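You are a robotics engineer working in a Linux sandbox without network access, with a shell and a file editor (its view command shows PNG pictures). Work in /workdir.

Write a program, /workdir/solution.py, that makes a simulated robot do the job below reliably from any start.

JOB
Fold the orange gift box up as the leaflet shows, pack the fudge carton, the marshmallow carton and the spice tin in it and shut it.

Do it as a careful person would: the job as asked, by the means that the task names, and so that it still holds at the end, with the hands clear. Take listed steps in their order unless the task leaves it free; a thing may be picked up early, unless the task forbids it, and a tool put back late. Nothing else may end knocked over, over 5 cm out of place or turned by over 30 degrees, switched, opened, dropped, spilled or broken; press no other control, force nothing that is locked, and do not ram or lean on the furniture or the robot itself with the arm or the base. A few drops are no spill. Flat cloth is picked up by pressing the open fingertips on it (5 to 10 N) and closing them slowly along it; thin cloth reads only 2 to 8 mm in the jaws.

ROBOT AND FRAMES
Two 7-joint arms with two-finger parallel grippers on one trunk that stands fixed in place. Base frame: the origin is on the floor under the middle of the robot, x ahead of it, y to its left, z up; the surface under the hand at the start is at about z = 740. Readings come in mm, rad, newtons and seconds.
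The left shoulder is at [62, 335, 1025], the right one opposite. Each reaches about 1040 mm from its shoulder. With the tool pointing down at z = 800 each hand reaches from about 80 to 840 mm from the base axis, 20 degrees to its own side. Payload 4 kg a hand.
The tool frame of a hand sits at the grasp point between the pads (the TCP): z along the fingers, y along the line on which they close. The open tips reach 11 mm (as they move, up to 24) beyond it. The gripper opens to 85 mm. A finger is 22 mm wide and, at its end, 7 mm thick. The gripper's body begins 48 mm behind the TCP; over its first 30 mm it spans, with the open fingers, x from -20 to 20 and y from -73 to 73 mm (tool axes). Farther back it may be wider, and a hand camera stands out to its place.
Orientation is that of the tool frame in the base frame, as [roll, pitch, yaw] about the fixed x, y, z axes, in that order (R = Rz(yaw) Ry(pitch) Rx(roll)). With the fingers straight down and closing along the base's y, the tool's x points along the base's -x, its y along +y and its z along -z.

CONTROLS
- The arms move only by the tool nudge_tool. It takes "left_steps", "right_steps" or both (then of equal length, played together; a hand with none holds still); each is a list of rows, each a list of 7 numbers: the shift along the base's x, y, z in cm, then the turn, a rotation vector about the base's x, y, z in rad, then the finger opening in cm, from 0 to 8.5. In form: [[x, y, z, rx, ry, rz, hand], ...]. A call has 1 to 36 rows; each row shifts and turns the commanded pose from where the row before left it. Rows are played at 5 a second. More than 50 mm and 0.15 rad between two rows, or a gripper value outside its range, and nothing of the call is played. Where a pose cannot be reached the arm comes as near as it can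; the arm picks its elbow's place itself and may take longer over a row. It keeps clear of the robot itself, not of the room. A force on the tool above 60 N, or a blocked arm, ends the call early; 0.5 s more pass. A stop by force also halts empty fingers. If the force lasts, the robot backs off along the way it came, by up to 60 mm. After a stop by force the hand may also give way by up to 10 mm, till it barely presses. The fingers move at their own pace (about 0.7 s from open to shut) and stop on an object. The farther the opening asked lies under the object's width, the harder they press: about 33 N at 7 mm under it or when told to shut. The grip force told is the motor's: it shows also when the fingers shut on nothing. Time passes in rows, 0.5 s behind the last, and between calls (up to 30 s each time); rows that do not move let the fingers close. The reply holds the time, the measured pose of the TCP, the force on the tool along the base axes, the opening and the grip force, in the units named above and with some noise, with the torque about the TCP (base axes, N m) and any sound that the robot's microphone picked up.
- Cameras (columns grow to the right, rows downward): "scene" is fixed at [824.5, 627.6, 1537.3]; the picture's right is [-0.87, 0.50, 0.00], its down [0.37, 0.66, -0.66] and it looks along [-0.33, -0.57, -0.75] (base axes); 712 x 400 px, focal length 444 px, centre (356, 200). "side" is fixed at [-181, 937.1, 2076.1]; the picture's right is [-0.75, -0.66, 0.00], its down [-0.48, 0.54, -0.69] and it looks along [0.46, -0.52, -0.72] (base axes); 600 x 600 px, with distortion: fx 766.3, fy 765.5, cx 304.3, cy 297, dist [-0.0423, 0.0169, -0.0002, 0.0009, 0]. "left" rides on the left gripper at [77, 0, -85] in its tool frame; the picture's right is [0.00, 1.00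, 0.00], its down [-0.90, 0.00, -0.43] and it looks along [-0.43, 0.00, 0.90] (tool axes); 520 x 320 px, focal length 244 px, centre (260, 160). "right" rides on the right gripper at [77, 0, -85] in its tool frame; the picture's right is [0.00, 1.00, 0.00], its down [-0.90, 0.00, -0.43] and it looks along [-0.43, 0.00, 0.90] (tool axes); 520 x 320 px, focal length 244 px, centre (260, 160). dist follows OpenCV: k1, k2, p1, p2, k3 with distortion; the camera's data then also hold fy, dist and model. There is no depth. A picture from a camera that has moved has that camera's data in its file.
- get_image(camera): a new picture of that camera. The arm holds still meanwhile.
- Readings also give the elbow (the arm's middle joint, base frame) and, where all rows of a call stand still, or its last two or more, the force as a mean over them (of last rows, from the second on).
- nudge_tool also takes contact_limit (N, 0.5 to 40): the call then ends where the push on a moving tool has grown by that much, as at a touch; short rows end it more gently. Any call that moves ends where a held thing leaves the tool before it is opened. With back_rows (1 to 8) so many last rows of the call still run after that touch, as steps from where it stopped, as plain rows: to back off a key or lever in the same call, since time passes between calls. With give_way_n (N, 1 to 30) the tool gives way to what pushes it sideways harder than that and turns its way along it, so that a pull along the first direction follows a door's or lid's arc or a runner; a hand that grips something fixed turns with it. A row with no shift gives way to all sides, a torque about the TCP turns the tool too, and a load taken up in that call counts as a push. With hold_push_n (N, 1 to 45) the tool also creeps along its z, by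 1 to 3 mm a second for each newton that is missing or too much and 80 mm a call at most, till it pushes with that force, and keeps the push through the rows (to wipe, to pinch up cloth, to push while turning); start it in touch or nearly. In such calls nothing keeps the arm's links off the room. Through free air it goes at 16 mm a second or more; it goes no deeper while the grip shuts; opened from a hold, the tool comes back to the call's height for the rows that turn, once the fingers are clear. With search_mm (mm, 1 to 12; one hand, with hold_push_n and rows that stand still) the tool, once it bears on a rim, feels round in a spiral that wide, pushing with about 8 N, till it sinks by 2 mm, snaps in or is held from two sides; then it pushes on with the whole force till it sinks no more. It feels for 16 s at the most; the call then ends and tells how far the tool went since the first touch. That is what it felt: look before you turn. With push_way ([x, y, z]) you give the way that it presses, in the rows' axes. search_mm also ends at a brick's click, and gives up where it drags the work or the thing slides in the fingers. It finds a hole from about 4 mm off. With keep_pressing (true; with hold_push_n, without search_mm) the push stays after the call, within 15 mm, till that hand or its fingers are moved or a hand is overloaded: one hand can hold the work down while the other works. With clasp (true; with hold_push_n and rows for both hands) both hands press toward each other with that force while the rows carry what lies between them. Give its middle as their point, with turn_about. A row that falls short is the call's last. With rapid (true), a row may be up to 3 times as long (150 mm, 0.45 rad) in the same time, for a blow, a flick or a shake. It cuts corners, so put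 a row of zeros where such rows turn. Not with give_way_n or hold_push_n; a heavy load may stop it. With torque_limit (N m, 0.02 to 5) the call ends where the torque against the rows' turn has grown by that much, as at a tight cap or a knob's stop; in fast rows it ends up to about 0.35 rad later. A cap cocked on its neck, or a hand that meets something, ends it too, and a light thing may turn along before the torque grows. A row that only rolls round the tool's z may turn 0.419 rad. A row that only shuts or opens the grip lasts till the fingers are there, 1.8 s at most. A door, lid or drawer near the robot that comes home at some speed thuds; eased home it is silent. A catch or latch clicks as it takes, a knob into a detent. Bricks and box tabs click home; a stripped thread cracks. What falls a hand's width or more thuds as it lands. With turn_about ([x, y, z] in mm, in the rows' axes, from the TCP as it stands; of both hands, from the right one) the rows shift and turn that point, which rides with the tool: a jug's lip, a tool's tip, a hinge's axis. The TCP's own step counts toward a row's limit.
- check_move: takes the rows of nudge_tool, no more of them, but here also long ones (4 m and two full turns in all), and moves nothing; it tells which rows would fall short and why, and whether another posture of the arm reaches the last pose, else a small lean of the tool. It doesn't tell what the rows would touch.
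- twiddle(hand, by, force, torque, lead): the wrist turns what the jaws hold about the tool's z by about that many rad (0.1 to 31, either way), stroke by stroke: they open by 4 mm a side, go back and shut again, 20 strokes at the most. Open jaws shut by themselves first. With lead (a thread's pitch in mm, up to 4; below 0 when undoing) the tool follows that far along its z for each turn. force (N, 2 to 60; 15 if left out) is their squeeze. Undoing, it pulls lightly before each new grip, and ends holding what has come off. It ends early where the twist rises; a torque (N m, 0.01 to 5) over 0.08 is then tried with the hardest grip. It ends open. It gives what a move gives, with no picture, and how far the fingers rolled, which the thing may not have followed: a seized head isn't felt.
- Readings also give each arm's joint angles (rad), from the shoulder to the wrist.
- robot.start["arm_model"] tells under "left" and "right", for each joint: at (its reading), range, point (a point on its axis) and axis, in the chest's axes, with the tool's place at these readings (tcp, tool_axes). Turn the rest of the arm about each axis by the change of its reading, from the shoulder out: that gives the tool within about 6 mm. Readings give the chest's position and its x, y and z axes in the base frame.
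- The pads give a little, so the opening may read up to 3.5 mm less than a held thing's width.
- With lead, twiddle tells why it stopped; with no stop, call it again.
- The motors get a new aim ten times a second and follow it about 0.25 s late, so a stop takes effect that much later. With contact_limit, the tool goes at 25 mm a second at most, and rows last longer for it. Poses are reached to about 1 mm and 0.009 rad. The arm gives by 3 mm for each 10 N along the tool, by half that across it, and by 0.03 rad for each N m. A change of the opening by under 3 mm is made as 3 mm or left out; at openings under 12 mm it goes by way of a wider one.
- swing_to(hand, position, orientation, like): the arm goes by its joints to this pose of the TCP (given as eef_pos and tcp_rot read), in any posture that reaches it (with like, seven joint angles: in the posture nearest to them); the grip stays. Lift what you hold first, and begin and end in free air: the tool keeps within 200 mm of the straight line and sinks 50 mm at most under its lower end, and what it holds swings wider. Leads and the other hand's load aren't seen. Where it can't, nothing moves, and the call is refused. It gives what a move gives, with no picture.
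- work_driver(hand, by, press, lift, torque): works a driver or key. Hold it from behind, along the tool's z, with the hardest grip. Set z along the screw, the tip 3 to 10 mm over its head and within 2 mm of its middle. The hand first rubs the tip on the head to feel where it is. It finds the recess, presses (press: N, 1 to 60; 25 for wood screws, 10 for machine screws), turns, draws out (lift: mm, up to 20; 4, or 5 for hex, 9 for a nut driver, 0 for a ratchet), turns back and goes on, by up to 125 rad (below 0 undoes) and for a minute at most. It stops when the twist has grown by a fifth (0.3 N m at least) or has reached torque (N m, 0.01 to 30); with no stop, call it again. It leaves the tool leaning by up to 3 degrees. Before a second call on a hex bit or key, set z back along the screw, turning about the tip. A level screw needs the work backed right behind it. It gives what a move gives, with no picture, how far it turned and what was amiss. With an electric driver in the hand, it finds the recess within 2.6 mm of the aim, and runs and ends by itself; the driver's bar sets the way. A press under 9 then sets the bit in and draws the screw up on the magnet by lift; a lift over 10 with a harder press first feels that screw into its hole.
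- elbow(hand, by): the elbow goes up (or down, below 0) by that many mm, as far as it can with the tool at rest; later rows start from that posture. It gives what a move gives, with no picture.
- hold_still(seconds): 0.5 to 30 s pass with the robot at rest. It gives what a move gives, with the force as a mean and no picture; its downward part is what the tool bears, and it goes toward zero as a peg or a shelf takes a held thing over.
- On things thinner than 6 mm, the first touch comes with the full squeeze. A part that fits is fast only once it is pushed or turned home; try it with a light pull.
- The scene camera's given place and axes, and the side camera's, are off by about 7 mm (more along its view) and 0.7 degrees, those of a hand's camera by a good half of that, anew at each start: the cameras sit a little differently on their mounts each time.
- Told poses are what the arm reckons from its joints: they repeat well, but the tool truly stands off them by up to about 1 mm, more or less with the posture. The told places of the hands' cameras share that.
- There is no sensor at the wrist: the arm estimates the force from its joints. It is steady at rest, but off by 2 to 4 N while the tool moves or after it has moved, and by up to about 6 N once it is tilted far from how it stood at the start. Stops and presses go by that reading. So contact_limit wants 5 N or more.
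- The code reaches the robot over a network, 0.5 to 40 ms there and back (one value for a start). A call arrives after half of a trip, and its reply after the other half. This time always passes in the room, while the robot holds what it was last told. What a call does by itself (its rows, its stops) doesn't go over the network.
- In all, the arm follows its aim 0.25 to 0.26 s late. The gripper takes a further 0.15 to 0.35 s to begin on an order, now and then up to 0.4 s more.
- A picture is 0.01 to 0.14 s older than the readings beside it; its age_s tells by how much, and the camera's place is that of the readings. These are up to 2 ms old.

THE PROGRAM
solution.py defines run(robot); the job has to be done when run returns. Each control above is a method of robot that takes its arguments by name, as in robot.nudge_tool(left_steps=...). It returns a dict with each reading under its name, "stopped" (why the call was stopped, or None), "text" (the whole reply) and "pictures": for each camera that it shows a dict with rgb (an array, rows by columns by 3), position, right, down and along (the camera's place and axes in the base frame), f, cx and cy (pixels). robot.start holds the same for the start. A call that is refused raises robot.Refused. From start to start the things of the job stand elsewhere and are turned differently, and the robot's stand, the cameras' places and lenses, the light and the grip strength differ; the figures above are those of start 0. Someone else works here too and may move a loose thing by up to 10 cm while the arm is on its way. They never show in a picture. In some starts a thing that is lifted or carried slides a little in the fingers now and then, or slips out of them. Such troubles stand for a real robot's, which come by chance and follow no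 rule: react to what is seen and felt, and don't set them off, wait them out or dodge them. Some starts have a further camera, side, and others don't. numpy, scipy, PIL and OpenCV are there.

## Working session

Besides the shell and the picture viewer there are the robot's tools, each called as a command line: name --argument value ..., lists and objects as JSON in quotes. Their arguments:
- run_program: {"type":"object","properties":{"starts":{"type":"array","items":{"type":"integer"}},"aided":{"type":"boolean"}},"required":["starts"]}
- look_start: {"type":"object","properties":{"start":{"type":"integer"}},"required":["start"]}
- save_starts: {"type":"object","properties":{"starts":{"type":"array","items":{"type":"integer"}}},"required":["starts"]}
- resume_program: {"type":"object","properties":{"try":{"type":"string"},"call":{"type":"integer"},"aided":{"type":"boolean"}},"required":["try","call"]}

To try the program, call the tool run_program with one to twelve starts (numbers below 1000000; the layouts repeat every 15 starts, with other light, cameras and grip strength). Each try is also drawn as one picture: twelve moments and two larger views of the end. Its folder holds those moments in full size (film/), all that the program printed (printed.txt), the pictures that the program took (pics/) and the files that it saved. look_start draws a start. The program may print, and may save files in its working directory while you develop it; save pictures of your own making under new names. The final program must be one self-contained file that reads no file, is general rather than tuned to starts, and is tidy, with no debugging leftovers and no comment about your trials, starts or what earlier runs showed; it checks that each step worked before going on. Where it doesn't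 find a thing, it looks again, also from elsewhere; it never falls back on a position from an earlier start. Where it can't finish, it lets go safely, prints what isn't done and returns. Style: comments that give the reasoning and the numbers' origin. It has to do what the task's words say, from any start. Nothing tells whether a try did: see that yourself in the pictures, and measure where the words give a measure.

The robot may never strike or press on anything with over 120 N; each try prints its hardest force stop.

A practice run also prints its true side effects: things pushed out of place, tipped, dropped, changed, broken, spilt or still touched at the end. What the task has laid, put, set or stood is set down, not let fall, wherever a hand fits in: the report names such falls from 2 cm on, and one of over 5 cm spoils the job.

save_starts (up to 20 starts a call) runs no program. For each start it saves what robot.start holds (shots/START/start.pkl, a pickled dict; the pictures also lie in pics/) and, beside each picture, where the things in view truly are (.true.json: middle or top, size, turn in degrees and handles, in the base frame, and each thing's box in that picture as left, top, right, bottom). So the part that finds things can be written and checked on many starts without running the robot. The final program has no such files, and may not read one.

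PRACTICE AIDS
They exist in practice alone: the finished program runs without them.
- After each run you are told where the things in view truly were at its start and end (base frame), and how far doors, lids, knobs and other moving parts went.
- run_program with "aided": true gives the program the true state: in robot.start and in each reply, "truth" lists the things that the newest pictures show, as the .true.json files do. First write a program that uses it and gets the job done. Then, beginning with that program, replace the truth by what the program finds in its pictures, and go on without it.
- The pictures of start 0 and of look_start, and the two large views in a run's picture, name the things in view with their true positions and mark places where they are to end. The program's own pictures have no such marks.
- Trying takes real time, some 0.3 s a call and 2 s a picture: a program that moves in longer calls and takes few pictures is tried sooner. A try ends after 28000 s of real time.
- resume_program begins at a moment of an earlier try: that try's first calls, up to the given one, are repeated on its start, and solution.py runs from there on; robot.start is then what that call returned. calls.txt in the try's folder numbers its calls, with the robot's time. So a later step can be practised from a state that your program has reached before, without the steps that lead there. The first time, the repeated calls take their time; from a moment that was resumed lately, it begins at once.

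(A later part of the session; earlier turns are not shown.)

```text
truly, at the start (base frame, mm): orange gift box middle [591.0, -35.0, 741.0], turned 128.0 degrees; fudge carton middle [722.0, 240.0, 755.0], turned 146.0 degrees; orange gift box inside top [587.0, -38.0, 743.0], turned 128.0 degrees; marshmallow carton middle [610.0, 344.0, 756.0], turned -61.0 degrees; spice tin middle [704.0, -400.0, 756.0], turned -47.0 degrees; orange gift box left lid wing middle [516.0, -232.0, 741.0], turned to 0.0 degrees (shut 90.0, open 0.0); orange gift box lid middle [450.0, -146.0, 741.0], turned to -0.0 degrees (shut 90.0, open 0.0); orange gift box left back ear middle [596.0, -186.0, 741.0], turned to 0.0 degrees (shut 90.0, open 0.0); orange gift box back wall middle [519.0, -91.0, 741.0], turned to -0.0 degrees (shut 90.0, open 0.0); orange gift box tuck flap middle [383.0, -199.0, 741.0], turned to -0.0 degrees (shut 90.0, open 0.0); orange gift box left outer wall middle [670.0, -135.0, 741.0], turned to 0.0 degrees (shut 90.0, open 0.0); orange gift box right lid wing middle [382.0, -62.0, 741.0], turned to 0.0 degrees (shut 90.0, open 0.0); orange gift box left wall top middle [690.0, -160.0, 741.0], turned to 0.0 degrees (shut 90.0, open 0.0); orange gift box left inner wall middle [709.0, -185.0, 741.0], turned to 0.0 degrees (shut 90.0, open 0.0); orange gift box right back ear middle [445.0, 6.0, 741.0], turned to 0.0 degrees (shut 90.0, open 0.0); orange gift box right inner wall middle [472.0, 115.0, 741.0], turned to 0.0 degrees (shut 90.0, open 0.0)
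truly, at the end (base frame, mm): orange gift box middle [513.0, -4.0, 741.0], turned -94.0 degrees; fudge carton middle [518.0, 47.0, 758.0], turned -4.0 degrees; orange gift box inside top [517.0, -4.0, 743.0], turned -94.0 degrees; marshmallow carton middle [511.0, -5.0, 759.0], turned 176.0 degrees; spice tin middle [497.0, -52.0, 759.0], turned -5.0 degrees; orange gift box right wall top middle [507.0, -99.0, 800.0], turned to 81.8 degrees (shut 90.0, open 0.0); orange gift box left wall top middle [520.0, 91.0, 800.0], turned to 89.6 degrees (shut 90.0, open 0.0); orange gift box right lid wing middle [507.0, -91.0, 776.0], turned to 88.9 degrees (shut 90.0, open 0.0); orange gift box left lid wing middle [519.0, 84.0, 776.0], turned to 88.9 degrees (shut 90.0, open 0.0); orange gift box right outer wall middle [507.0, -102.0, 771.0], turned to 89.6 degrees (shut 90.0, open 0.0); orange gift box left outer wall middle [520.0, 95.0, 771.0], turned to 89.5 degrees (shut 90.0, open 0.0); orange gift box right inner wall middle [507.0, -95.0, 772.0], turned to 97.4 degrees (shut 90.0, open 0.0); orange gift box right back ear middle [540.0, -101.0, 769.0], turned to 89.6 degrees (shut 90.0, open 0.0); orange gift box left inner wall middle [519.0, 87.0, 771.0], turned to 89.7 degrees (shut 90.0, open 0.0); orange gift box left front ear middle [485.0, 94.0, 770.0], turned to 89.5 degrees (shut 90.0, open 0.0); orange gift box left back ear middle [553.0, 89.0, 769.0], turned to 89.5 degrees (shut 90.0, open 0.0)
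truly, parts that move: orange gift box left lid wing turns from 90 (shut) to 0 (open) degrees: 0 at the start, -2.7 to 151.1 on the way, 88.9 at the end; orange gift box lid turns from 90 (shut) to 0 (open) degrees: -0 at the start, -5 to 90.5 on the way, 90.5 at the end; orange gift box left back ear turns from 90 (shut) to 0 (open) degrees: 0 at the start, -1.3 to 150.1 on the way, 89.5 at the end; orange gift box back wall turns from 90 (shut) to 0 (open) degrees: -0 at the start, -0.7 to 133.8 on the way, 89.2 at the end; orange gift box tuck flap turns from 90 (shut) to 0 (open) degrees: -0 at the start, -0 to 122.9 on the way, 89.1 at the end; orange gift box left outer wall turns from 90 (shut) to 0 (open) degrees: 0 at the start, -0.1 to 93.3 on the way, 89.5 at the end; orange gift box right lid wing turns from 90 (shut) to 0 (open) degrees: 0 at the start, -1.2 to 150.3 on the way, 88.9 at the end; orange gift box left wall top turns from 90 (shut) to 0 (open) degrees: 0 at the start, 0 to 93.6 on the way, 89.6 at the end
raise the front wall: a pose is out of reach
raise the front wall: not done yet
STEP 18 END #431 t=887.80 real=2118

start 81: the program ran to its end; ended at 781 s after 383 calls; force stops 0; side effects: none; picture: runs/054_start81/film.png
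truly, at the start (base frame, mm): orange gift box middle [610.0, 6.0, 741.0], turned -92.0 degrees; fudge carton middle [821.0, 184.0, 755.0], turned -9.0 degrees; orange gift box inside top [614.0, 6.0, 743.0], turned -92.0 degrees; marshmallow carton middle [567.0, 359.0, 756.0], turned -35.0 degrees; spice tin middle [784.0, -246.0, 756.0], turned -118.0 degrees; orange gift box left front ear middle [526.0, 132.0, 741.0], turned to -0.0 degrees (shut 90.0, open 0.0); orange gift box left inner wall middle [618.0, 197.0, 741.0], turned to 0.0 degrees (shut 90.0, open 0.0); orange gift box left wall top middle [617.0, 166.0, 741.0], turned to 0.0 degrees (shut 90.0, open 0.0); orange gift box left outer wall middle [616.0, 133.0, 741.0], turned to 0.0 degrees (shut 90.0, open 0.0); orange gift box right front ear middle [516.0, -112.0, 741.0], turned to -0.0 degrees (shut 90.0, open 0.0); orange gift box front wall middle [520.0, 10.0, 741.0], turned to 0.0 degrees (shut 90.0, open 0.0); orange gift box right wall top middle [604.0, -154.0, 741.0], turned to 0.0 degrees (shut 90.0, open 0.0); orange gift box right inner wall middle [602.0, -186.0, 741.0], turned to 0.0 degrees (shut 90.0, open 0.0); orange gift box right outer wall middle [605.0, -121.0, 741.0], turned to 0.0 degrees (shut 90.0, open 0.0); orange gift box left back ear middle [704.0, 124.0, 741.0], turned to 0.0 degrees (shut 90.0, open 0.0); orange gift box back wall middle [701.0, 2.0, 741.0], turned to -0.0 degrees (shut 90.0, open 0.0)
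truly, at the end (base frame, mm): orange gift box middle [564.0, 1.0, 741.0], turned -90.0 degrees; fudge carton middle [564.0, 50.0, 758.0], turned 180.0 degrees; orange gift box inside top [568.0, 1.0, 743.0], turned -90.0 degrees; marshmallow carton middle [563.0, -2.0, 759.0], turned 180.0 degrees; spice tin middle [749.0, -400.0, 756.0], turned -118.0 degrees; orange gift box left lid wing middle [625.0, 109.0, 861.0], turned to 7.3 degrees (shut 90.0, open 0.0); orange gift box tuck flap middle [631.0, 1.0, 945.0], turned to -0.0 degrees (shut 90.0, open 0.0); orange gift box left wall top middle [564.0, 96.0, 800.0], turned to 84.5 degrees (shut 90.0, open 0.0); orange gift box lid middle [628.0, 1.0, 859.0], turned to -1.2 degrees (shut 90.0, open 0.0); orange gift box left outer wall middle [564.0, 100.0, 771.0], turned to 89.5 degrees (shut 90.0, open 0.0); orange gift box left inner wall middle [564.0, 92.0, 772.0], turned to 94.8 degrees (shut 90.0, open 0.0); orange gift box left front ear middle [530.0, 96.0, 769.0], turned to 89.5 degrees (shut 90.0, open 0.0); orange gift box left back ear middle [598.0, 96.0, 770.0], turned to 89.5 degrees (shut 90.0, open 0.0); orange gift box front wall middle [502.0, 1.0, 770.0], turned to 89.8 degrees (shut 90.0, open 0.0); orange gift box back wall middle [626.0, 1.0, 771.0], turned to 89.3 degrees (shut 90.0, open 0.0); orange gift box right lid wing middle [628.0, -107.0, 861.0], turned to -1.1 degrees (shut 90.0, open 0.0)
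truly, parts that move: orange gift box left front ear turns from 90 (shut) to 0 (open) degrees: -0 at the start, -0 to 165.3 on the way, 89.5 at the end; orange gift box left inner wall turns from 90 (shut) to 0 (open) degrees: 0 at the start, 0 to 110.6 on the way, 94.8 at the end; orange gift box left wall top turns from 90 (shut) to 0 (open) degrees: 0 at the start, 0 to 86.5 on the way, 84.5 at the end; orange gift box left outer wall turns from 90 (shut) to 0 (open) degrees: 0 at the start, 0 to 94.6 on the way, 89.5 at the end; orange gift box right front ear turns from 90 (shut) to 0 (open) degrees: -0 at the start, -0 to 160.9 on the way, 89.5 at the end; orange gift box front wall turns from 90 (shut) to 0 (open) degrees: 0 at the start, 0 to 129.9 on the way, 89.8 at the end; orange gift box right wall top turns from 90 (shut) to 0 (open) degrees: 0 at the start, 0 to 99.3 on the way, 81.7 at the end; orange gift box right inner wall turns from 90 (shut) to 0 (open) degrees: 0 at the start, 0 to 107.7 on the way, 97.5 at the end
pack the fudge carton: the fudge carton is not squarely between the fingers
pack the fudge carton: not done yet
pack the spice tin: there is no way to grip the spice tin
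pack the spice tin: not done yet
pack the spice tin: there is no way to grip the spice tin
pack the spice tin: not done yet
pack the spice tin: there is no way to grip the spice tin
STOPPED dev: enough

start 83: the program ran to its end; ended at 891 s after 431 calls; force stops 0; side effects: none; picture: runs/054_start83/film.png
truly, at the start (base frame, mm): orange gift box middle [605.0, -31.0, 741.0], turned -73.0 degrees; fudge carton middle [649.0, 268.0, 755.0], turned 103.0 degrees; orange gift box inside top [609.0, -30.0, 743.0], turned -73.0 degrees; marshmallow carton middle [875.0, 201.0, 756.0], turned -179.0 degrees; spice tin middle [768.0, -248.0, 756.0], turned 25.0 degrees; orange gift box left inner wall middle [551.0, 153.0, 741.0], turned to 0.0 degrees (shut 90.0, open 0.0); orange gift box left wall top middle [560.0, 122.0, 741.0], turned to 0.0 degrees (shut 90.0, open 0.0); orange gift box left outer wall middle [569.0, 91.0, 741.0], turned to 0.0 degrees (shut 90.0, open 0.0); orange gift box left front ear middle [485.0, 61.0, 741.0], turned to -0.0 degrees (shut 90.0, open 0.0); orange gift box left back ear middle [656.0, 112.0, 741.0], turned to 0.0 degrees (shut 90.0, open 0.0); orange gift box left lid wing middle [748.0, 124.0, 741.0], turned to 0.0 degrees (shut 90.0, open 0.0); orange gift box front wall middle [519.0, -57.0, 741.0], turned to 0.0 degrees (shut 90.0, open 0.0); orange gift box right front ear middle [555.0, -174.0, 741.0], turned to -0.0 degrees (shut 90.0, open 0.0); orange gift box back wall middle [692.0, -5.0, 741.0], turned to -0.0 degrees (shut 90.0, open 0.0); orange gift box right outer wall middle [642.0, -153.0, 741.0], turned to 0.0 degrees (shut 90.0, open 0.0); orange gift box right wall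 top middle [651.0, -184.0, 741.0], turned to 0.0 degrees (shut 90.0, open 0.0)
truly, at the end (base frame, mm): orange gift box middle [563.0, 5.0, 741.0], turned -91.0 degrees; fudge carton middle [568.0, 53.0, 758.0], turned -1.0 degrees; orange gift box inside top [567.0, 5.0, 743.0], turned -91.0 degrees; marshmallow carton middle [558.0, 2.0, 759.0], turned -2.0 degrees; spice tin middle [551.0, -43.0, 759.0], turned 77.0 degrees; orange gift box right wall top middle [562.0, -90.0, 800.0], turned to 84.1 degrees (shut 90.0, open 0.0); orange gift box left wall top middle [565.0, 100.0, 799.0], turned to 90.5 degrees (shut 90.0, open 0.0); orange gift box right lid wing middle [562.0, -83.0, 776.0], turned to 88.9 degrees (shut 90.0, open 0.0); orange gift box left lid wing middle [564.0, 92.0, 776.0], turned to 88.9 degrees (shut 90.0, open 0.0); orange gift box right outer wall middle [562.0, -94.0, 771.0], turned to 89.5 degrees (shut 90.0, open 0.0); orange gift box left outer wall middle [565.0, 103.0, 771.0], turned to 89.5 degrees (shut 90.0, open 0.0); orange gift box right inner wall middle [562.0, -87.0, 772.0], turned to 95.2 degrees (shut 90.0, open 0.0); orange gift box left inner wall middle [564.0, 96.0, 771.0], turned to 88.8 degrees (shut 90.0, open 0.0); orange gift box right back ear middle [596.0, -91.0, 769.0], turned to 89.6 degrees (shut 90.0, open 0.0); orange gift box right front ear middle [528.0, -90.0, 770.0], turned to 89.5 degrees (shut 90.0, open 0.0); orange gift box left front ear middle [530.0, 100.0, 770.0], turned to 89.7 degrees (shut 90.0, open 0.0)
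truly, parts that move: orange gift box left inner wall turns from 90 (shut) to 0 (open) degrees: 0 at the start, 0 to 109.7 on the way, 88.8 at the end; orange gift box left wall top turns from 90 (shut) to 0 (open) degrees: 0 at the start, 0 to 98.9 on the way, 90.5 at the end; orange gift box left outer wall turns from 90 (shut) to 0 (open) degrees: 0 at the start, 0 to 93.8 on the way, 89.5 at the end; orange gift box left front ear turns from 90 (shut) to 0 (open) degrees: -0 at the start, -0 to 166.6 on the way, 89.7 at the end; orange gift box left back ear turns from 90 (shut) to 0 (open) degrees: 0 at the start, -1 to 148.1 on the way, 89.6 at the end; orange gift box left lid wing turns from 90 (shut) to 0 (open) degrees: 0 at the start, -4.1 to 151.6 on the way, 88.9 at the end; orange gift box front wall turns from 90 (shut) to 0 (open) degrees: 0 at the start, 0 to 131 on the way, 89.2 at the end; orange gift box right front ear turns from 90 (shut) to 0 (open) degrees: -0 at the start, -0 to 156.9 on the way, 89.5 at the end
pack the spice tin: the spice tin is not squarely between the fingers
pack the spice tin: not done yet
pack the spice tin: there is no way to grip the spice tin
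pack the spice tin: not done yet
STEP 18 END #431 t=891.00 real=2108

start 85: the program ran to its end; ended at 915 s after 445 calls; force stops 0; side effects: none; picture: runs/054_start85/film.png
truly, at the start (base frame, mm): orange gift box middle [528.0, -129.0, 741.0], turned 20.0 degrees; fudge carton middle [555.0, 225.0, 755.0], turned 89.0 degrees; orange gift box inside top [527.0, -125.0, 743.0], turned 20.0 degrees; marshmallow carton middle [700.0, 321.0, 756.0], turned 127.0 degrees; spice tin middle [698.0, -303.0, 756.0], turned 106.0 degrees; orange gift box left front ear middle [444.0, -255.0, 741.0], turned to -0.0 degrees (shut 90.0, open 0.0); orange gift box front wall middle [559.0, -213.0, 741.0], turned to 0.0 degrees (shut 90.0, open 0.0); orange gift box left outer wall middle [408.0, -173.0, 741.0], turned to 0.0 degrees (shut 90.0, open 0.0); orange gift box left wall top middle [378.0, -184.0, 741.0], turned to 0.0 degrees (shut 90.0, open 0.0); orange gift box left inner wall middle [348.0, -195.0, 741.0], turned to 0.0 degrees (shut 90.0, open 0.0); orange gift box left back ear middle [382.0, -87.0, 741.0], turned to 0.0 degrees (shut 90.0, open 0.0); orange gift box back wall middle [497.0, -44.0, 741.0], turned to -0.0 degrees (shut 90.0, open 0.0); orange gift box right front ear middle [674.0, -170.0, 741.0], turned to -0.0 degrees (shut 90.0, open 0.0); orange gift box tuck flap middle [436.0, 120.0, 741.0], turned to -0.0 degrees (shut 90.0, open 0.0); orange gift box right outer wall middle [648.0, -84.0, 741.0], turned to 0.0 degrees (shut 90.0, open 0.0); orange gift box lid middle [466.0, 40.0, 741.0], turned to -0.0 degrees (shut 90.0, open 0.0)
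truly, at the end (base frame, mm): orange gift box middle [516.0, 7.0, 741.0], turned -93.0 degrees; fudge carton middle [519.0, 52.0, 758.0], turned -3.0 degrees; orange gift box inside top [520.0, 6.0, 743.0], turned -93.0 degrees; marshmallow carton middle [511.0, 1.0, 759.0], turned -4.0 degrees; spice tin middle [503.0, -44.0, 759.0], turned 150.0 degrees; orange gift box right wall top middle [512.0, -89.0, 800.0], turned to 84.5 degrees (shut 90.0, open 0.0); orange gift box left wall top middle [521.0, 102.0, 800.0], turned to 89.3 degrees (shut 90.0, open 0.0); orange gift box right lid wing middle [512.0, -81.0, 776.0], turned to 89.0 degrees (shut 90.0, open 0.0); orange gift box right outer wall middle [511.0, -92.0, 771.0], turned to 89.5 degrees (shut 90.0, open 0.0); orange gift box right inner wall middle [512.0, -85.0, 772.0], turned to 94.8 degrees (shut 90.0, open 0.0); orange gift box left lid wing middle [520.0, 94.0, 776.0], turned to 88.9 degrees (shut 90.0, open 0.0); orange gift box left outer wall middle [521.0, 105.0, 771.0], turned to 89.5 degrees (shut 90.0, open 0.0); orange gift box right back ear middle [545.0, -90.0, 769.0], turned to 89.6 degrees (shut 90.0, open 0.0); orange gift box left inner wall middle [521.0, 98.0, 771.0], turned to 90.0 degrees (shut 90.0, open 0.0); orange gift box right front ear middle [477.0, -87.0, 770.0], turned to 89.5 degrees (shut 90.0, open 0.0); orange gift box left front ear middle [487.0, 103.0, 770.0], turned to 89.5 degrees (shut 90.0, open 0.0)
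truly, parts that move: orange gift box left front ear turns from 90 (shut) to 0 (open) degrees: -0 at the start, -0 to 159.3 on the way, 89.5 at the end; orange gift box front wall turns from 90 (shut) to 0 (open) degrees: 0 at the start, 0 to 132.9 on the way, 89.2 at the end; orange gift box left outer wall turns from 90 (shut) to 0 (open) degrees: 0 at the start, 0 to 93.1 on the way, 89.5 at the end; orange gift box left wall top turns from 90 (shut) to 0 (open) degrees: 0 at the start, 0 to 93.3 on the way, 89.3 at the end; orange gift box left inner wall turns from 90 (shut) to 0 (open) degrees: 0 at the start, 0 to 112.5 on the way, 90 at the end; orange gift box left back ear turns from 90 (shut) to 0 (open) degrees: 0 at the start, -0.6 to 151.2 on the way, 89.5 at the end; orange gift box back wall turns from 90 (shut) to 0 (open) degrees: -0 at the start, -1.4 to 134.1 on the way, 89.2 at the end; orange gift box right front ear turns from 90 (shut) to 0 (open) degrees: -0 at the start, -0 to 158.1 on the way, 89.5 at the end
pack the marshmallow carton: the marshmallow carton is not squarely between the fingers
pack the marshmallow carton: not done yet
STEP 18 END #445 t=914.70 real=2272
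```

```bash
cd /workdir; ls; ls runs | tail -20; wc -l src/*.py
```

```text
__pycache__
dev
pics
runs
shots
solution.py
src
start0
tmp_a.png
052_start65
052_start66
052_start69
052_start71
052_start73
052_start74
053_start64
053_start68
054_start61
054_start63
054_start67
054_start68
054_start70
054_start72
054_start75
054_start79
054_start80
054_start81
054_start83
054_start85
   88 src/a_base.py
  103 src/b_shape.py
  248 src/c_see.py
  178 src/d_arms.py
  130 src/e_bench.py
  175 src/f_porter.py
  456 src/g_folder.py
   92 src/h_job.py
 1470 total
```

```bash
cd /workdir; cat src/a_base.py src/b_shape.py
```

```text
import itertools
import math
import re
from collections import namedtuple
from contextlib import suppress
from functools import partial

import cv2
import numpy as np
from scipy.spatial.transform import Rotation

TABLE = 740.0                      # height of the table top, from the task
RIGHT, LEFT = 1, -1                # a hand's number is also the sign that mirrors its moves
NAME = {RIGHT: "right", LEFT: "left"}
SHOULDER = {hand: np.array([62, -335 * hand, 1025]) for hand in NAME}
U, V, Z = np.eye(3)                # box axes: to the right, toward the lid, up

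# A waypoint of a hand. pace is the most that it moves in one row, in mm; the robot allows 50.
Way = namedtuple("Way", "position turn opening pace", defaults=[45])


class Trouble(Exception):
    """A step did not give what it should."""


def sin(deg):
    return math.sin(math.radians(deg))


def cos(deg):
    return math.cos(math.radians(deg))


def wrap(deg, period=360):
    return (deg + period / 2) % period - period / 2


def norm(vector):
    return float(np.linalg.norm(vector))


def rot(axis, deg):
    """Matrix of a turn about a unit axis."""
    x, y, z = axis
    cross = np.array([[0, -z, y], [z, 0, -x], [-y, x, 0]])
    return np.eye(3) + sin(deg) * cross + (1 - cos(deg)) * cross @ cross


def tip_length(opening):
    """How far the fingertips stand beyond the TCP: 24 mm shut, 11 mm open, on a 57 mm link."""
    return 24 - math.sqrt(57 ** 2 - 6 ** 2) + math.sqrt(57 ** 2 - (opening / 2 - 6) ** 2)


def attitude(camera=180, out=0, near=0):
    """Orientation of the right hand in box axes, starting from fingers straight down.

    camera: where its camera stands (0 lid side, 90 inner side, 180 front, -90 outer side).
    out, near: how far its body leans to its own side and toward the front, in degrees.
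    """
    return rot(U, near) @ rot(V, out) @ rot(Z, camera) @ np.column_stack([V, U, -Z])


class Frame:
    """A place and heading on the table; with yaw -90, v points away from the robot."""

    def __init__(self, x, y, yaw=-90.0):
        self.origin, self.yaw, self.axes = np.array([x, y, TABLE]), yaw, rot(Z, yaw)

    def world(self, point):
        return self.origin + np.asarray(point, float) @ self.axes.T

    def local(self, point):
        return (np.asarray(point, float) - self.origin) @ self.axes

    def pose(self, hand, tip, turn, opening=0, finger=0, pace=45):
        """Waypoint that puts the fingertips at tip. It is written for the right hand and mirrored
        for the left. finger = 1 or -1 puts the pad on that side of the tool's y there instead."""
        tcp = np.asarray(tip, float) - turn @ [0, finger * opening / 2, tip_length(opening)]
        mirror = np.diag([hand, 1.0, 1.0])
        return Way(self.world(mirror @ tcp), self.axes @ mirror @ turn @ np.diag([1.0, hand, 1.0]), opening, pace)

    def moved(self, u=0.0, v=0.0, turn=0.0):
        return Frame(*self.world((u, v, 0))[:2], self.yaw + turn)

    def gap(self, other):
        """How far two places of the box differ at its side walls, in mm."""
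        return max(norm(self.world(p) - other.world(p)) for p in (100 * U, -100 * U))


# ---------------------------------------------------------------------------------------------
# The shapes of the things. The blank is measured flat, in mm, from the middle of its floor.

CARD = 3.0                         # thickness; every crease turns about the card's mid-plane
HALF_DEPTH = 61.5                  # middle of the floor to the front and back creases
LID_CREASE, TUCK_CREASE = 119.6, 239.2
EAR_CREASE, WING_CREASE = 95.0, 87.0
SIDE_CREASE, TOP_CREASE, INNER_CREASE = 98.2, 156.4, 163.2


def both_ways(half, flip):
    return half + [tuple(np.multiply(point, flip)) for point in reversed(half)]


def blank_panels():
    """name: (panel it hangs on, point and axis of its crease, convex pieces of its outline).
    Panels that come in pairs are named (panel, side). The floor's angle is that by which the box has tipped back."""
    def wide(*half):
        return both_ways(list(half), (-1, 1))

    def deep(*half):
        return both_ways(list(half), (1, -1))

    panels = {
        "floor": ("table", HALF_DEPTH * V, -U, [wide((SIDE_CREASE, -HALF_DEPTH), (SIDE_CREASE, HALF_DEPTH))]),
        "front": ("floor", -HALF_DEPTH * V, -U, [wide((EAR_CREASE, -119.3), (EAR_CREASE, -HALF_DEPTH))]),
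        "back": ("floor", HALF_DEPTH * V, U, [wide((EAR_CREASE, HALF_DEPTH), (EAR_CREASE, LID_CREASE))]),
        "lid": ("back", LID_CREASE * V, U, [wide((WING_CREASE, LID_CREASE), (WING_CREASE, TUCK_CREASE))]),
        "tuck": ("lid", TUCK_CREASE * V, U, [wide((82, TUCK_CREASE), (82, 272), (77, 285), (64, 290.5))]),
    }
    ear = [(EAR_CREASE, 64), (148, 64), (151.8, 68), (151.8, 101), (127, 114.7), (EAR_CREASE, 117.5)]
    wing = [(WING_CREASE, 121), (100, 125.5), (110, 133), (124, 151.5), (135.4, 172), (135.4, 215), (WING_CREASE, 232.5)]
    tab = [(218, 22), (221.6, 23), (221.6, 43), (218, 44)]
    pairs = {
        "front ear": ("front", EAR_CREASE, [np.multiply(ear, (1, -1))]),
        "back ear": ("back", EAR_CREASE, [ear]),
        "wing": ("lid", WING_CREASE, [wing]),
        "outer": ("floor", SIDE_CREASE, [deep((SIDE_CREASE, HALF_DEPTH), (TOP_CREASE, HALF_DEPTH))]),
        "top": ("outer", TOP_CREASE, [deep((TOP_CREASE, 58), (INNER_CREASE, 58))]),
        "inner": ("top", INNER_CREASE, [deep((INNER_CREASE, 58), (218.8, 55.2)), tab, np.multiply(tab, (1, -1))]),
    }
    for side, (name, (parent, crease, pieces)) in itertools.product((RIGHT, LEFT), pairs.items()):
        panels[name, side] = ((parent, side) if parent in pairs else parent, side * crease * U, -side * V,
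                              [np.multiply(piece, (side, 1)) for piece in pieces])
    return panels


def prism(outline, height):
    return np.array([(*point, z) for z in (0, height) for point in outline], float)


PANELS = blank_panels()
CREASES = list(PANELS)
SLABS = {name: [prism(piece, CARD) for piece in panel[3]] for name, panel in PANELS.items()}
DOTS = {name: [np.array([(u, v, CARD / 2) for u in range(-210, 211, 20) for v in range(-110, 291, 20)
                         if cv2.pointPolygonTest(np.float32(panel[3][0]), (u, v), False) > 0]).reshape(-1, 3)]
        for name, panel in PANELS.items()}


def box_solid(state, shapes=SLABS):
    """Convex pieces of the box in the base frame, or with DOTS points spread evenly over it.
    state = x, y, yaw and the angles of CREASES."""
    frame = Frame(*state[:3])
    placed = {"table": (frame.axes, frame.origin)}
    for name, angle in zip(CREASES, state[3:]):
        parent, point, axis, _ = PANELS[name]
        (turn, shift), own, point = placed[parent], rot(axis, angle), point + CARD / 2 * Z
        placed[name] = turn @ own, shift + turn @ (point - own @ point)
    return [slab @ turn.T + shift for name, (turn, shift) in placed.items() for slab in shapes.get(name, ())]


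class Item:
    """A thing to pack. Sizes are length, width and height as it lies; place is x, y, yaw and the
    height of its underside over the table."""

    def __init__(self, name, colours, size, is_round=False):
        self.name, self.colours, self.size, self.is_round = name, colours, size, is_round
        self.upright = size, is_round
        self.place, self.handled = None, False

    def ways_to_lie(self):
        """As it is meant to or, if it may have slipped from the fingers, on its side."""
        (length, width, height), _ = self.upright
        return [self.upright] + [((length, height, width), False)] * self.handled

    def solid(self):
        return item_solid(self.place, self.size, self.is_round)[0]


def item_solid(place, size, is_round):
    if is_round:
        outline = [(cos(a), sin(a)) for a in range(0, 360, 15)]
    else:
        outline = [(1, 1), (-1, 1), (-1, -1), (1, -1)]
    return [Frame(*place[:3]).world(prism(np.multiply(outline, size[:2]) / 2, size[2])) + place[3] * Z]


def clearance(first, second):
    """Gap between two convex shapes seen from above, below zero where they overlap."""
    ways = np.array([(cos(a), sin(a)) for a in range(0, 360, 5)]).T
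    return float(((first[:, :2] @ ways).min(0) - (second[:, :2] @ ways).max(0)).max())
```

```bash
cd /workdir; cat src/c_see.py
```

```text
# ---------------------------------------------------------------------------------------------
# Seeing. A shape is found by moving its model until its outline covers its colour in the pictures.

def square(size):
    return np.ones((size, size), np.uint8)


def grown(mask, pixels):
    return cv2.dilate(mask.astype(np.uint8), square(2 * pixels + 1)) > 0


class Eye:
    """What is learnt about a hand's camera: its colour cast and how it sits on its mount."""

    def __init__(self):
        self.white = None
        self.mount = np.zeros(6)   # shift (mm) and turn (degrees) in the camera's own axes


class View:
    """A picture of a hand's camera, sorted into colours.
    hidden: balls (centre, radius) that cover those parts of the robot that are not black."""

    def __init__(self, picture, eye, hidden=()):
        self.eye, self.f, self.centre = eye, picture["f"], np.array([picture["cx"], picture["cy"]])
        self.told_place = np.array(picture["position"], float)
        self.told_axes = np.column_stack([picture[k] for k in ("right", "down", "along")])
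        rgb = np.asarray(picture["rgb"], np.float32) + 2      # the 2 keeps ratios sane in black
        self.shape = rgb.shape[:2]
        if eye.white is None:      # the first picture shows mostly bare table, which is grey
            pale = rgb[(rgb.min(2) > 0.6 * rgb.max(2)) & (rgb.max(2) > 90)]
            eye.white = np.median(pale, axis=0)
        self.rgb = rgb / eye.white
        red, green, blue = cv2.GaussianBlur(self.rgb, (0, 0), 0.7).transpose(2, 0, 1)
        # Against the table's grey, (green + blue) / red is under 1.0 on the card, in light and in
        # shade, and over 1.16 on the wooden floor, which is the nearest colour in the room.
        self.orange = (green + blue < 1.08 * red) & (green > 1.15 * blue) & (red > 0.12)
        self.green = (green > 1.25 * red) & (green > 1.12 * blue) & (green > 0.12)
        self.purple = (blue > 1.4 * green) & (red > 1.1 * green) & (blue > 0.15)
        self.warm = (red > 1.2 * blue) & (red > 1.1 * green) & (red > 0.15)   # the fudge's lettering, also in glare
        self.black = (np.maximum(red, np.maximum(green, blue)) < 0.33) & ~(self.orange | self.green | self.purple)
        self.wood = (green + blue < 1.65 * red) & (green > 1.1 * blue) & ~(self.orange | self.black | self.green)
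        self.bare = (green + blue > 1.7 * red) & (abs(green - blue) < 0.2 * green) & (red > 0.4) & ~self.green
        self.robot = np.zeros(self.shape, np.uint8)
        for point, radius in hidden:
            depth = (point - self.told_place) @ self.told_axes[:, 2]
            if depth > radius:
                ring = point + radius * BALL
                cv2.fillConvexPoly(self.robot, cv2.convexHull(self.project(ring).astype(np.int32)), 1)
        self.robot = self.robot > 0
        self.card = self.cover(self.orange), ~grown(self.black | self.green | self.purple | self.robot, 2)
        light = cv2.GaussianBlur(np.log(self.rgb + 0.1), (0, 0), 0.8)
        x, y = (cv2.Sobel(light, cv2.CV_32F, *order, scale=1 / 8) for order in ((1, 0), (0, 1)))
        self.slopes = np.dstack([product.mean(2) * ~self.robot for product in (x * x, x * y, y * y)])

    def cover(self, mask):
        """The share of each pixel that the thing covers, from how its colour mixes with the
        background's along the mask's border. It places an outline to a fraction of a pixel."""
        inner, outer = ~grown(~mask, 1), ~grown(mask, 2)
        counts = [cv2.blur(part.astype(np.float32), (9, 9)) for part in (inner, outer)]
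        thing, ground = (cv2.blur(self.rgb * part[..., None], (9, 9)) / (count[..., None] + 1e-6)
                         for part, count in zip((inner, outer), counts))
        share = ((self.rgb - ground) * (thing - ground)).sum(2) / (((thing - ground) ** 2).sum(2) + 1e-6)
        mixed = ~inner & ~outer & (np.minimum(*counts) > 0.03)
        return np.where(mixed, share.clip(0, 1), mask).astype(np.float32)

    def camera(self):
        mount = self.eye.mount
        return (self.told_place + self.told_axes @ mount[:3],
                self.told_axes @ Rotation.from_rotvec(mount[3:], degrees=True).as_matrix())

    def project(self, points):
        place, axes = self.camera()
        seen = (points - place) @ axes
        return (self.centre + self.f * seen[..., :2] / np.maximum(seen[..., 2:], 10)).clip(-4000, 4000)

    def read(self, mask, points):
        """A mask's values at points of the room; zero where the picture doesn't show them."""
        column, row = np.moveaxis(self.project(points), -1, 0)
        shown = (column >= 0) & (column < self.shape[1]) & (row >= 0) & (row < self.shape[0])
        return shown * mask[row.astype(int) * shown, column.astype(int) * shown]

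    def ground(self, pixels, height=0.0):
        """Where the rays of these pixels meet a level plane that high over the table."""
        place, axes = self.camera()
        pixels = np.asarray(pixels, float)
        rays = np.concatenate([(pixels - self.centre) / self.f, np.ones_like(pixels[..., :1])], -1) @ axes.T
        return place + rays * (TABLE + height - place[2]) / np.minimum(rays[..., 2:], -1e-3)

    def paint(self, pieces, fine=4):
        """The picture that convex pieces would give, drawn fine times as sharp and averaged."""
        height, width = self.shape
        canvas = np.zeros((int(height * fine), int(width * fine)), np.uint8)
        for piece in pieces:
            corners = ((self.project(piece) * fine - 0.5) * 16).astype(np.int32)
            cv2.fillConvexPoly(canvas, cv2.convexHull(corners), 255, shift=4)
        if fine > 1:
            canvas = cv2.resize(canvas, (width, height), interpolation=cv2.INTER_AREA)
        return canvas.astype(np.float32) / 255


BALL = np.array([np.divide(d, norm(d)) for d in itertools.product((-1, 0, 1), repeat=3) if any(d)])


def sample(image, pixels):
    pixels = (pixels - 0.5).astype(np.float32)
    return cv2.remap(image, pixels[..., 0], pixels[..., 1], cv2.INTER_LINEAR)


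def outline_errors(view, target, pieces, reach):
    """Points every 5 pixels round the model's outline, and how far outside each the real one lies.
    Gives: the two corners that a point lies between, its share of the way, its normal, its error."""
    (cover, known), painted = target, view.paint(pieces)
    corners, first, edges = view.project(np.vstack(pieces)), 0, []
    for piece in pieces:
        ring = first + cv2.convexHull(corners[first:first + len(piece)].astype(np.float32), returnPoints=False)[:, 0]
        first += len(piece)
        for a, b in zip(ring, np.roll(ring, -1)):
            count = min(round(norm(corners[b] - corners[a]) / 5), 150)
            edges += [(a, b, (k + 0.5) / count) for k in range(count)]
    a, b, share = (np.array(column) for column in zip(*edges or [(0, 1, 0.5)]))
    along = corners[b] - corners[a]
    points = corners[a] + share[:, None] * along
    normals = along[:, ::-1] * (1, -1) / np.linalg.norm(along, axis=1, keepdims=True).clip(1e-6)
    known = known.astype(np.float32)
    keep = (sample(painted, (points + 2 * normals)[:, None])[:, 0] < 0.2) & (sample(known, points[:, None])[:, 0] > 0.9)
    across = points[:, None] + np.arange(-reach, reach + 1)[:, None] * normals[:, None]
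    errors = sample((cover - painted) * known, across).sum(1)
    return a[keep], b[keep], share[keep, None], normals[keep], errors[keep]


def fit(solid, expected, spread, sights, start=None, eyes=(), reaches=(14, 14, 14, 7, 7, 7, 3, 3, 3, 3)):
    """Gauss-Newton fit of a shape's state to (view, target) pairs, held loosely to what is expected.
    The mounts of the eyes named are fitted along with it; the task puts their error at about
    4 mm and 0.4 degrees. Gives the state and the share of the outline that fits."""
    size = len(expected)
    expected = np.concatenate([expected, np.zeros(6 * len(eyes))])
    spread = np.concatenate([spread, np.tile([3, 3, 5, 0.3, 0.3, 0.3], len(eyes))])
    state = np.concatenate([expected[:size] if start is None else start, *(eye.mount for eye in eyes)])
    free = np.flatnonzero(spread)

    def place(values):
        for eye, mount in zip(eyes, values[size:].reshape(-1, 6)):
            eye.mount = mount
        pieces = solid(values[:size])
        corners = np.vstack(pieces)
        return pieces, [view.project(corners) for view, _ in sights]

    for reach in reaches:
        moved = [place(state + 0.01 * np.eye(len(state))[k])[1] for k in free]
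        pieces, pixels = place(state)
        rows, errors = [], []
        for k, (view, target) in enumerate(sights):
            slope = np.stack([(m[k] - pixels[k]) / 0.01 for m in moved], -1)
            a, b, share, normals, error = outline_errors(view, target, pieces, reach)
            rows.append(np.einsum("ni,nij->nj", normals, slope[a] + share[..., None] * (slope[b] - slope[a])))
            errors.append(error)
        rows, errors = np.vstack(rows), np.concatenate(errors)
        weight = 1 / (1 + (errors / (0.35 * reach)) ** 2) / (reach / 3) ** 2   # outliers count little
        matrix = rows.T * weight @ rows + np.diag(spread[free] ** -2.0)
        state[free] += np.linalg.solve(matrix, rows.T @ (weight * errors) + (expected - state)[free] / spread[free] ** 2)
    place(state)
    return state[:size], float((abs(errors) < 1.5).sum() / max(len(errors), 1))


def mismatch(pieces, sights):
    """Number of pixels in which model and pictures disagree."""
    return sum(float((abs(cover - view.paint(pieces, 1)) * known).sum()) for view, (cover, known) in sights)


def box_guesses(state, views, reach, swing):
    """The few states, up to reach mm and swing degrees from this one, that put most of the box on orange."""
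    points = np.vstack(box_solid([0, 0, 0, *state[3:]], DOTS))
    steps = np.arange(-reach, reach + 1, 15)
    shifts = np.array([(state[0] + x, state[1] + y, 0) for x in steps for y in steps])
    guesses = []
    for yaw in state[2] + np.arange(-swing, swing + 1, 7.5):
        spots = shifts[:, None] + points @ rot(Z, yaw).T
        score = sum(view.read(np.where(view.orange, 1, -1) * view.card[1], spots).sum(1) for view in views)
        guesses.append((score.max(), np.array([*shifts[score.argmax(), :2], yaw, *state[3:]])))
    return [guess for _, guess in sorted(guesses, key=lambda pair: -pair[0])[:4]]


def table_edge(views):
    """The table's near edge, as a frame on it: the line with floor before it and table behind."""
    across, ahead = np.meshgrid(np.arange(-300, 301, 6.0), np.arange(200, 700, 1.0))
    best = 0, None
    for yaw in np.arange(-96, -83.9, 0.5):
        spots = np.stack([ahead + across * cos(yaw), across * sin(yaw), 0 * ahead + TABLE], -1)
        votes = 0
        for view in views:
            floor, table = (view.read(mask & ~view.robot, spots) for mask in (view.wood, view.bare))
            votes = votes + sum((floor[8 - k:-8 - k] & table[8 + k:len(table) - 8 + k]).sum(1) for k in (2, 4, 8))
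        if votes.max() > best[0]:
            best = votes.max(), Frame(ahead[8 + votes.argmax(), 0], 0, yaw)
    return best[1] if best[0] > 100 else None


def edge_scores(view, places, size, is_round):
    """For each place, how much of the thing's top and near bottom edges falls on sharp steps in the picture."""
    prism_corners = item_solid((0, 0, 0, 0), size, is_round)[0]
    corners = prism_corners[:len(prism_corners) // 2]
    sides, shares = np.roll(corners, -1, 0) - corners, [0.5] if is_round else np.linspace(0.08, 0.92, 7)
    turns = Rotation.from_euler("z", -places[:, 2:3], degrees=True).as_matrix()
    points = np.vstack([corners + share * sides for share in shares]) @ turns + places[:, None, [0, 1, 3]]
    along = np.vstack([sides / 50] * len(shares)) @ turns
    # In the box, its walls may hide the bottom edges.
    facing = ((np.cross(along, Z) * (view.told_place - points)).sum(2) > 0) & (places[:, 3:] == 0)
    total = 0
    for height, shown in ((size[2], True), (0, facing)):
        pixels = view.project(points + height * Z)
        x, y = np.moveaxis(view.project(points + height * Z + along) - pixels, -1, 0)
        xx, xy, yy = np.moveaxis(sample(view.slopes, pixels), -1, 0)
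        # The slope across the edge less that along it; soft shadows stay under 3 % a pixel.
        step = np.sqrt((((xx - yy) * (y * y - x * x) - 4 * xy * x * y) / (x * x + y * y + 1e-9)).clip(0))
        total = total + (shown * step / (step + 0.03)).sum(1)
    return total / (points.shape[1] + facing.sum(1))


def item_sightings(item, view, base, allowed):
    """Fits the item where it is expected and round every patch of its colours; gives (score, place, way
    it lies) for each. The things are glossy, so the colour only tells where to try, and the edges decide.
    base(point) is the height of what lies under a point; allowed(point) says where to look at all."""
    def pixel(point):              # mm to a pixel there
        return norm(point - view.told_place) / view.f

    seeds, sightings = [] if item.place is None else [item.solid().mean(0)], []
    for colour in item.colours:
        _, _, boxes, centres = cv2.connectedComponentsWithStats(grown(getattr(view, colour) & ~view.robot, 1).astype(np.uint8))
        seeds += [point for area, point in zip(boxes[1:, 4], view.ground(centres[1:], 25)) if 150 < area * pixel(point) ** 2 < 9000]
    for seed, (handicap, lie) in itertools.product(seeds, zip((0, 0.06), item.ways_to_lie())):
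        if not (allowed(seed) and pixel(seed) < 2.2 and view.read(~view.robot, seed)):
            continue
        place = np.array([*seed[:2], 0, base(seed)])
        for step, steps, turn, turns in ((3, 7, 7.5, 12), (1, 3, 1.5, 4), (0.4, 2, 0.6, 2)):
            shifts, yaws = step * np.arange(-steps, steps + 1), [0] if lie[1] else turn * np.arange(-turns, turns + 1)
            places = place + list(itertools.product(shifts, shifts, yaws, [0]))
            scores = edge_scores(view, places, *lie)
            place = places[scores.argmax()]
        inside = view.paint(item_solid(place, *lie), 1) > 0
        share = {colour: (getattr(view, colour) & inside).sum() / max(inside.sum(), 1)
                 for colour in ("orange", "black", "warm", "green", "purple")}
        # Under the lid the black carton mirrors so much orange that only a little black is left of it.
        if (share["orange"] < 0.6 or share["black"] > 0.05) and max(share[colour] for colour in item.colours) > 0.03 \
                and all(share[colour] < 0.1 for colour in ("green", "purple") if colour not in item.colours):
            sightings.append((scores.max() - handicap, place, lie))
    return sightings
```

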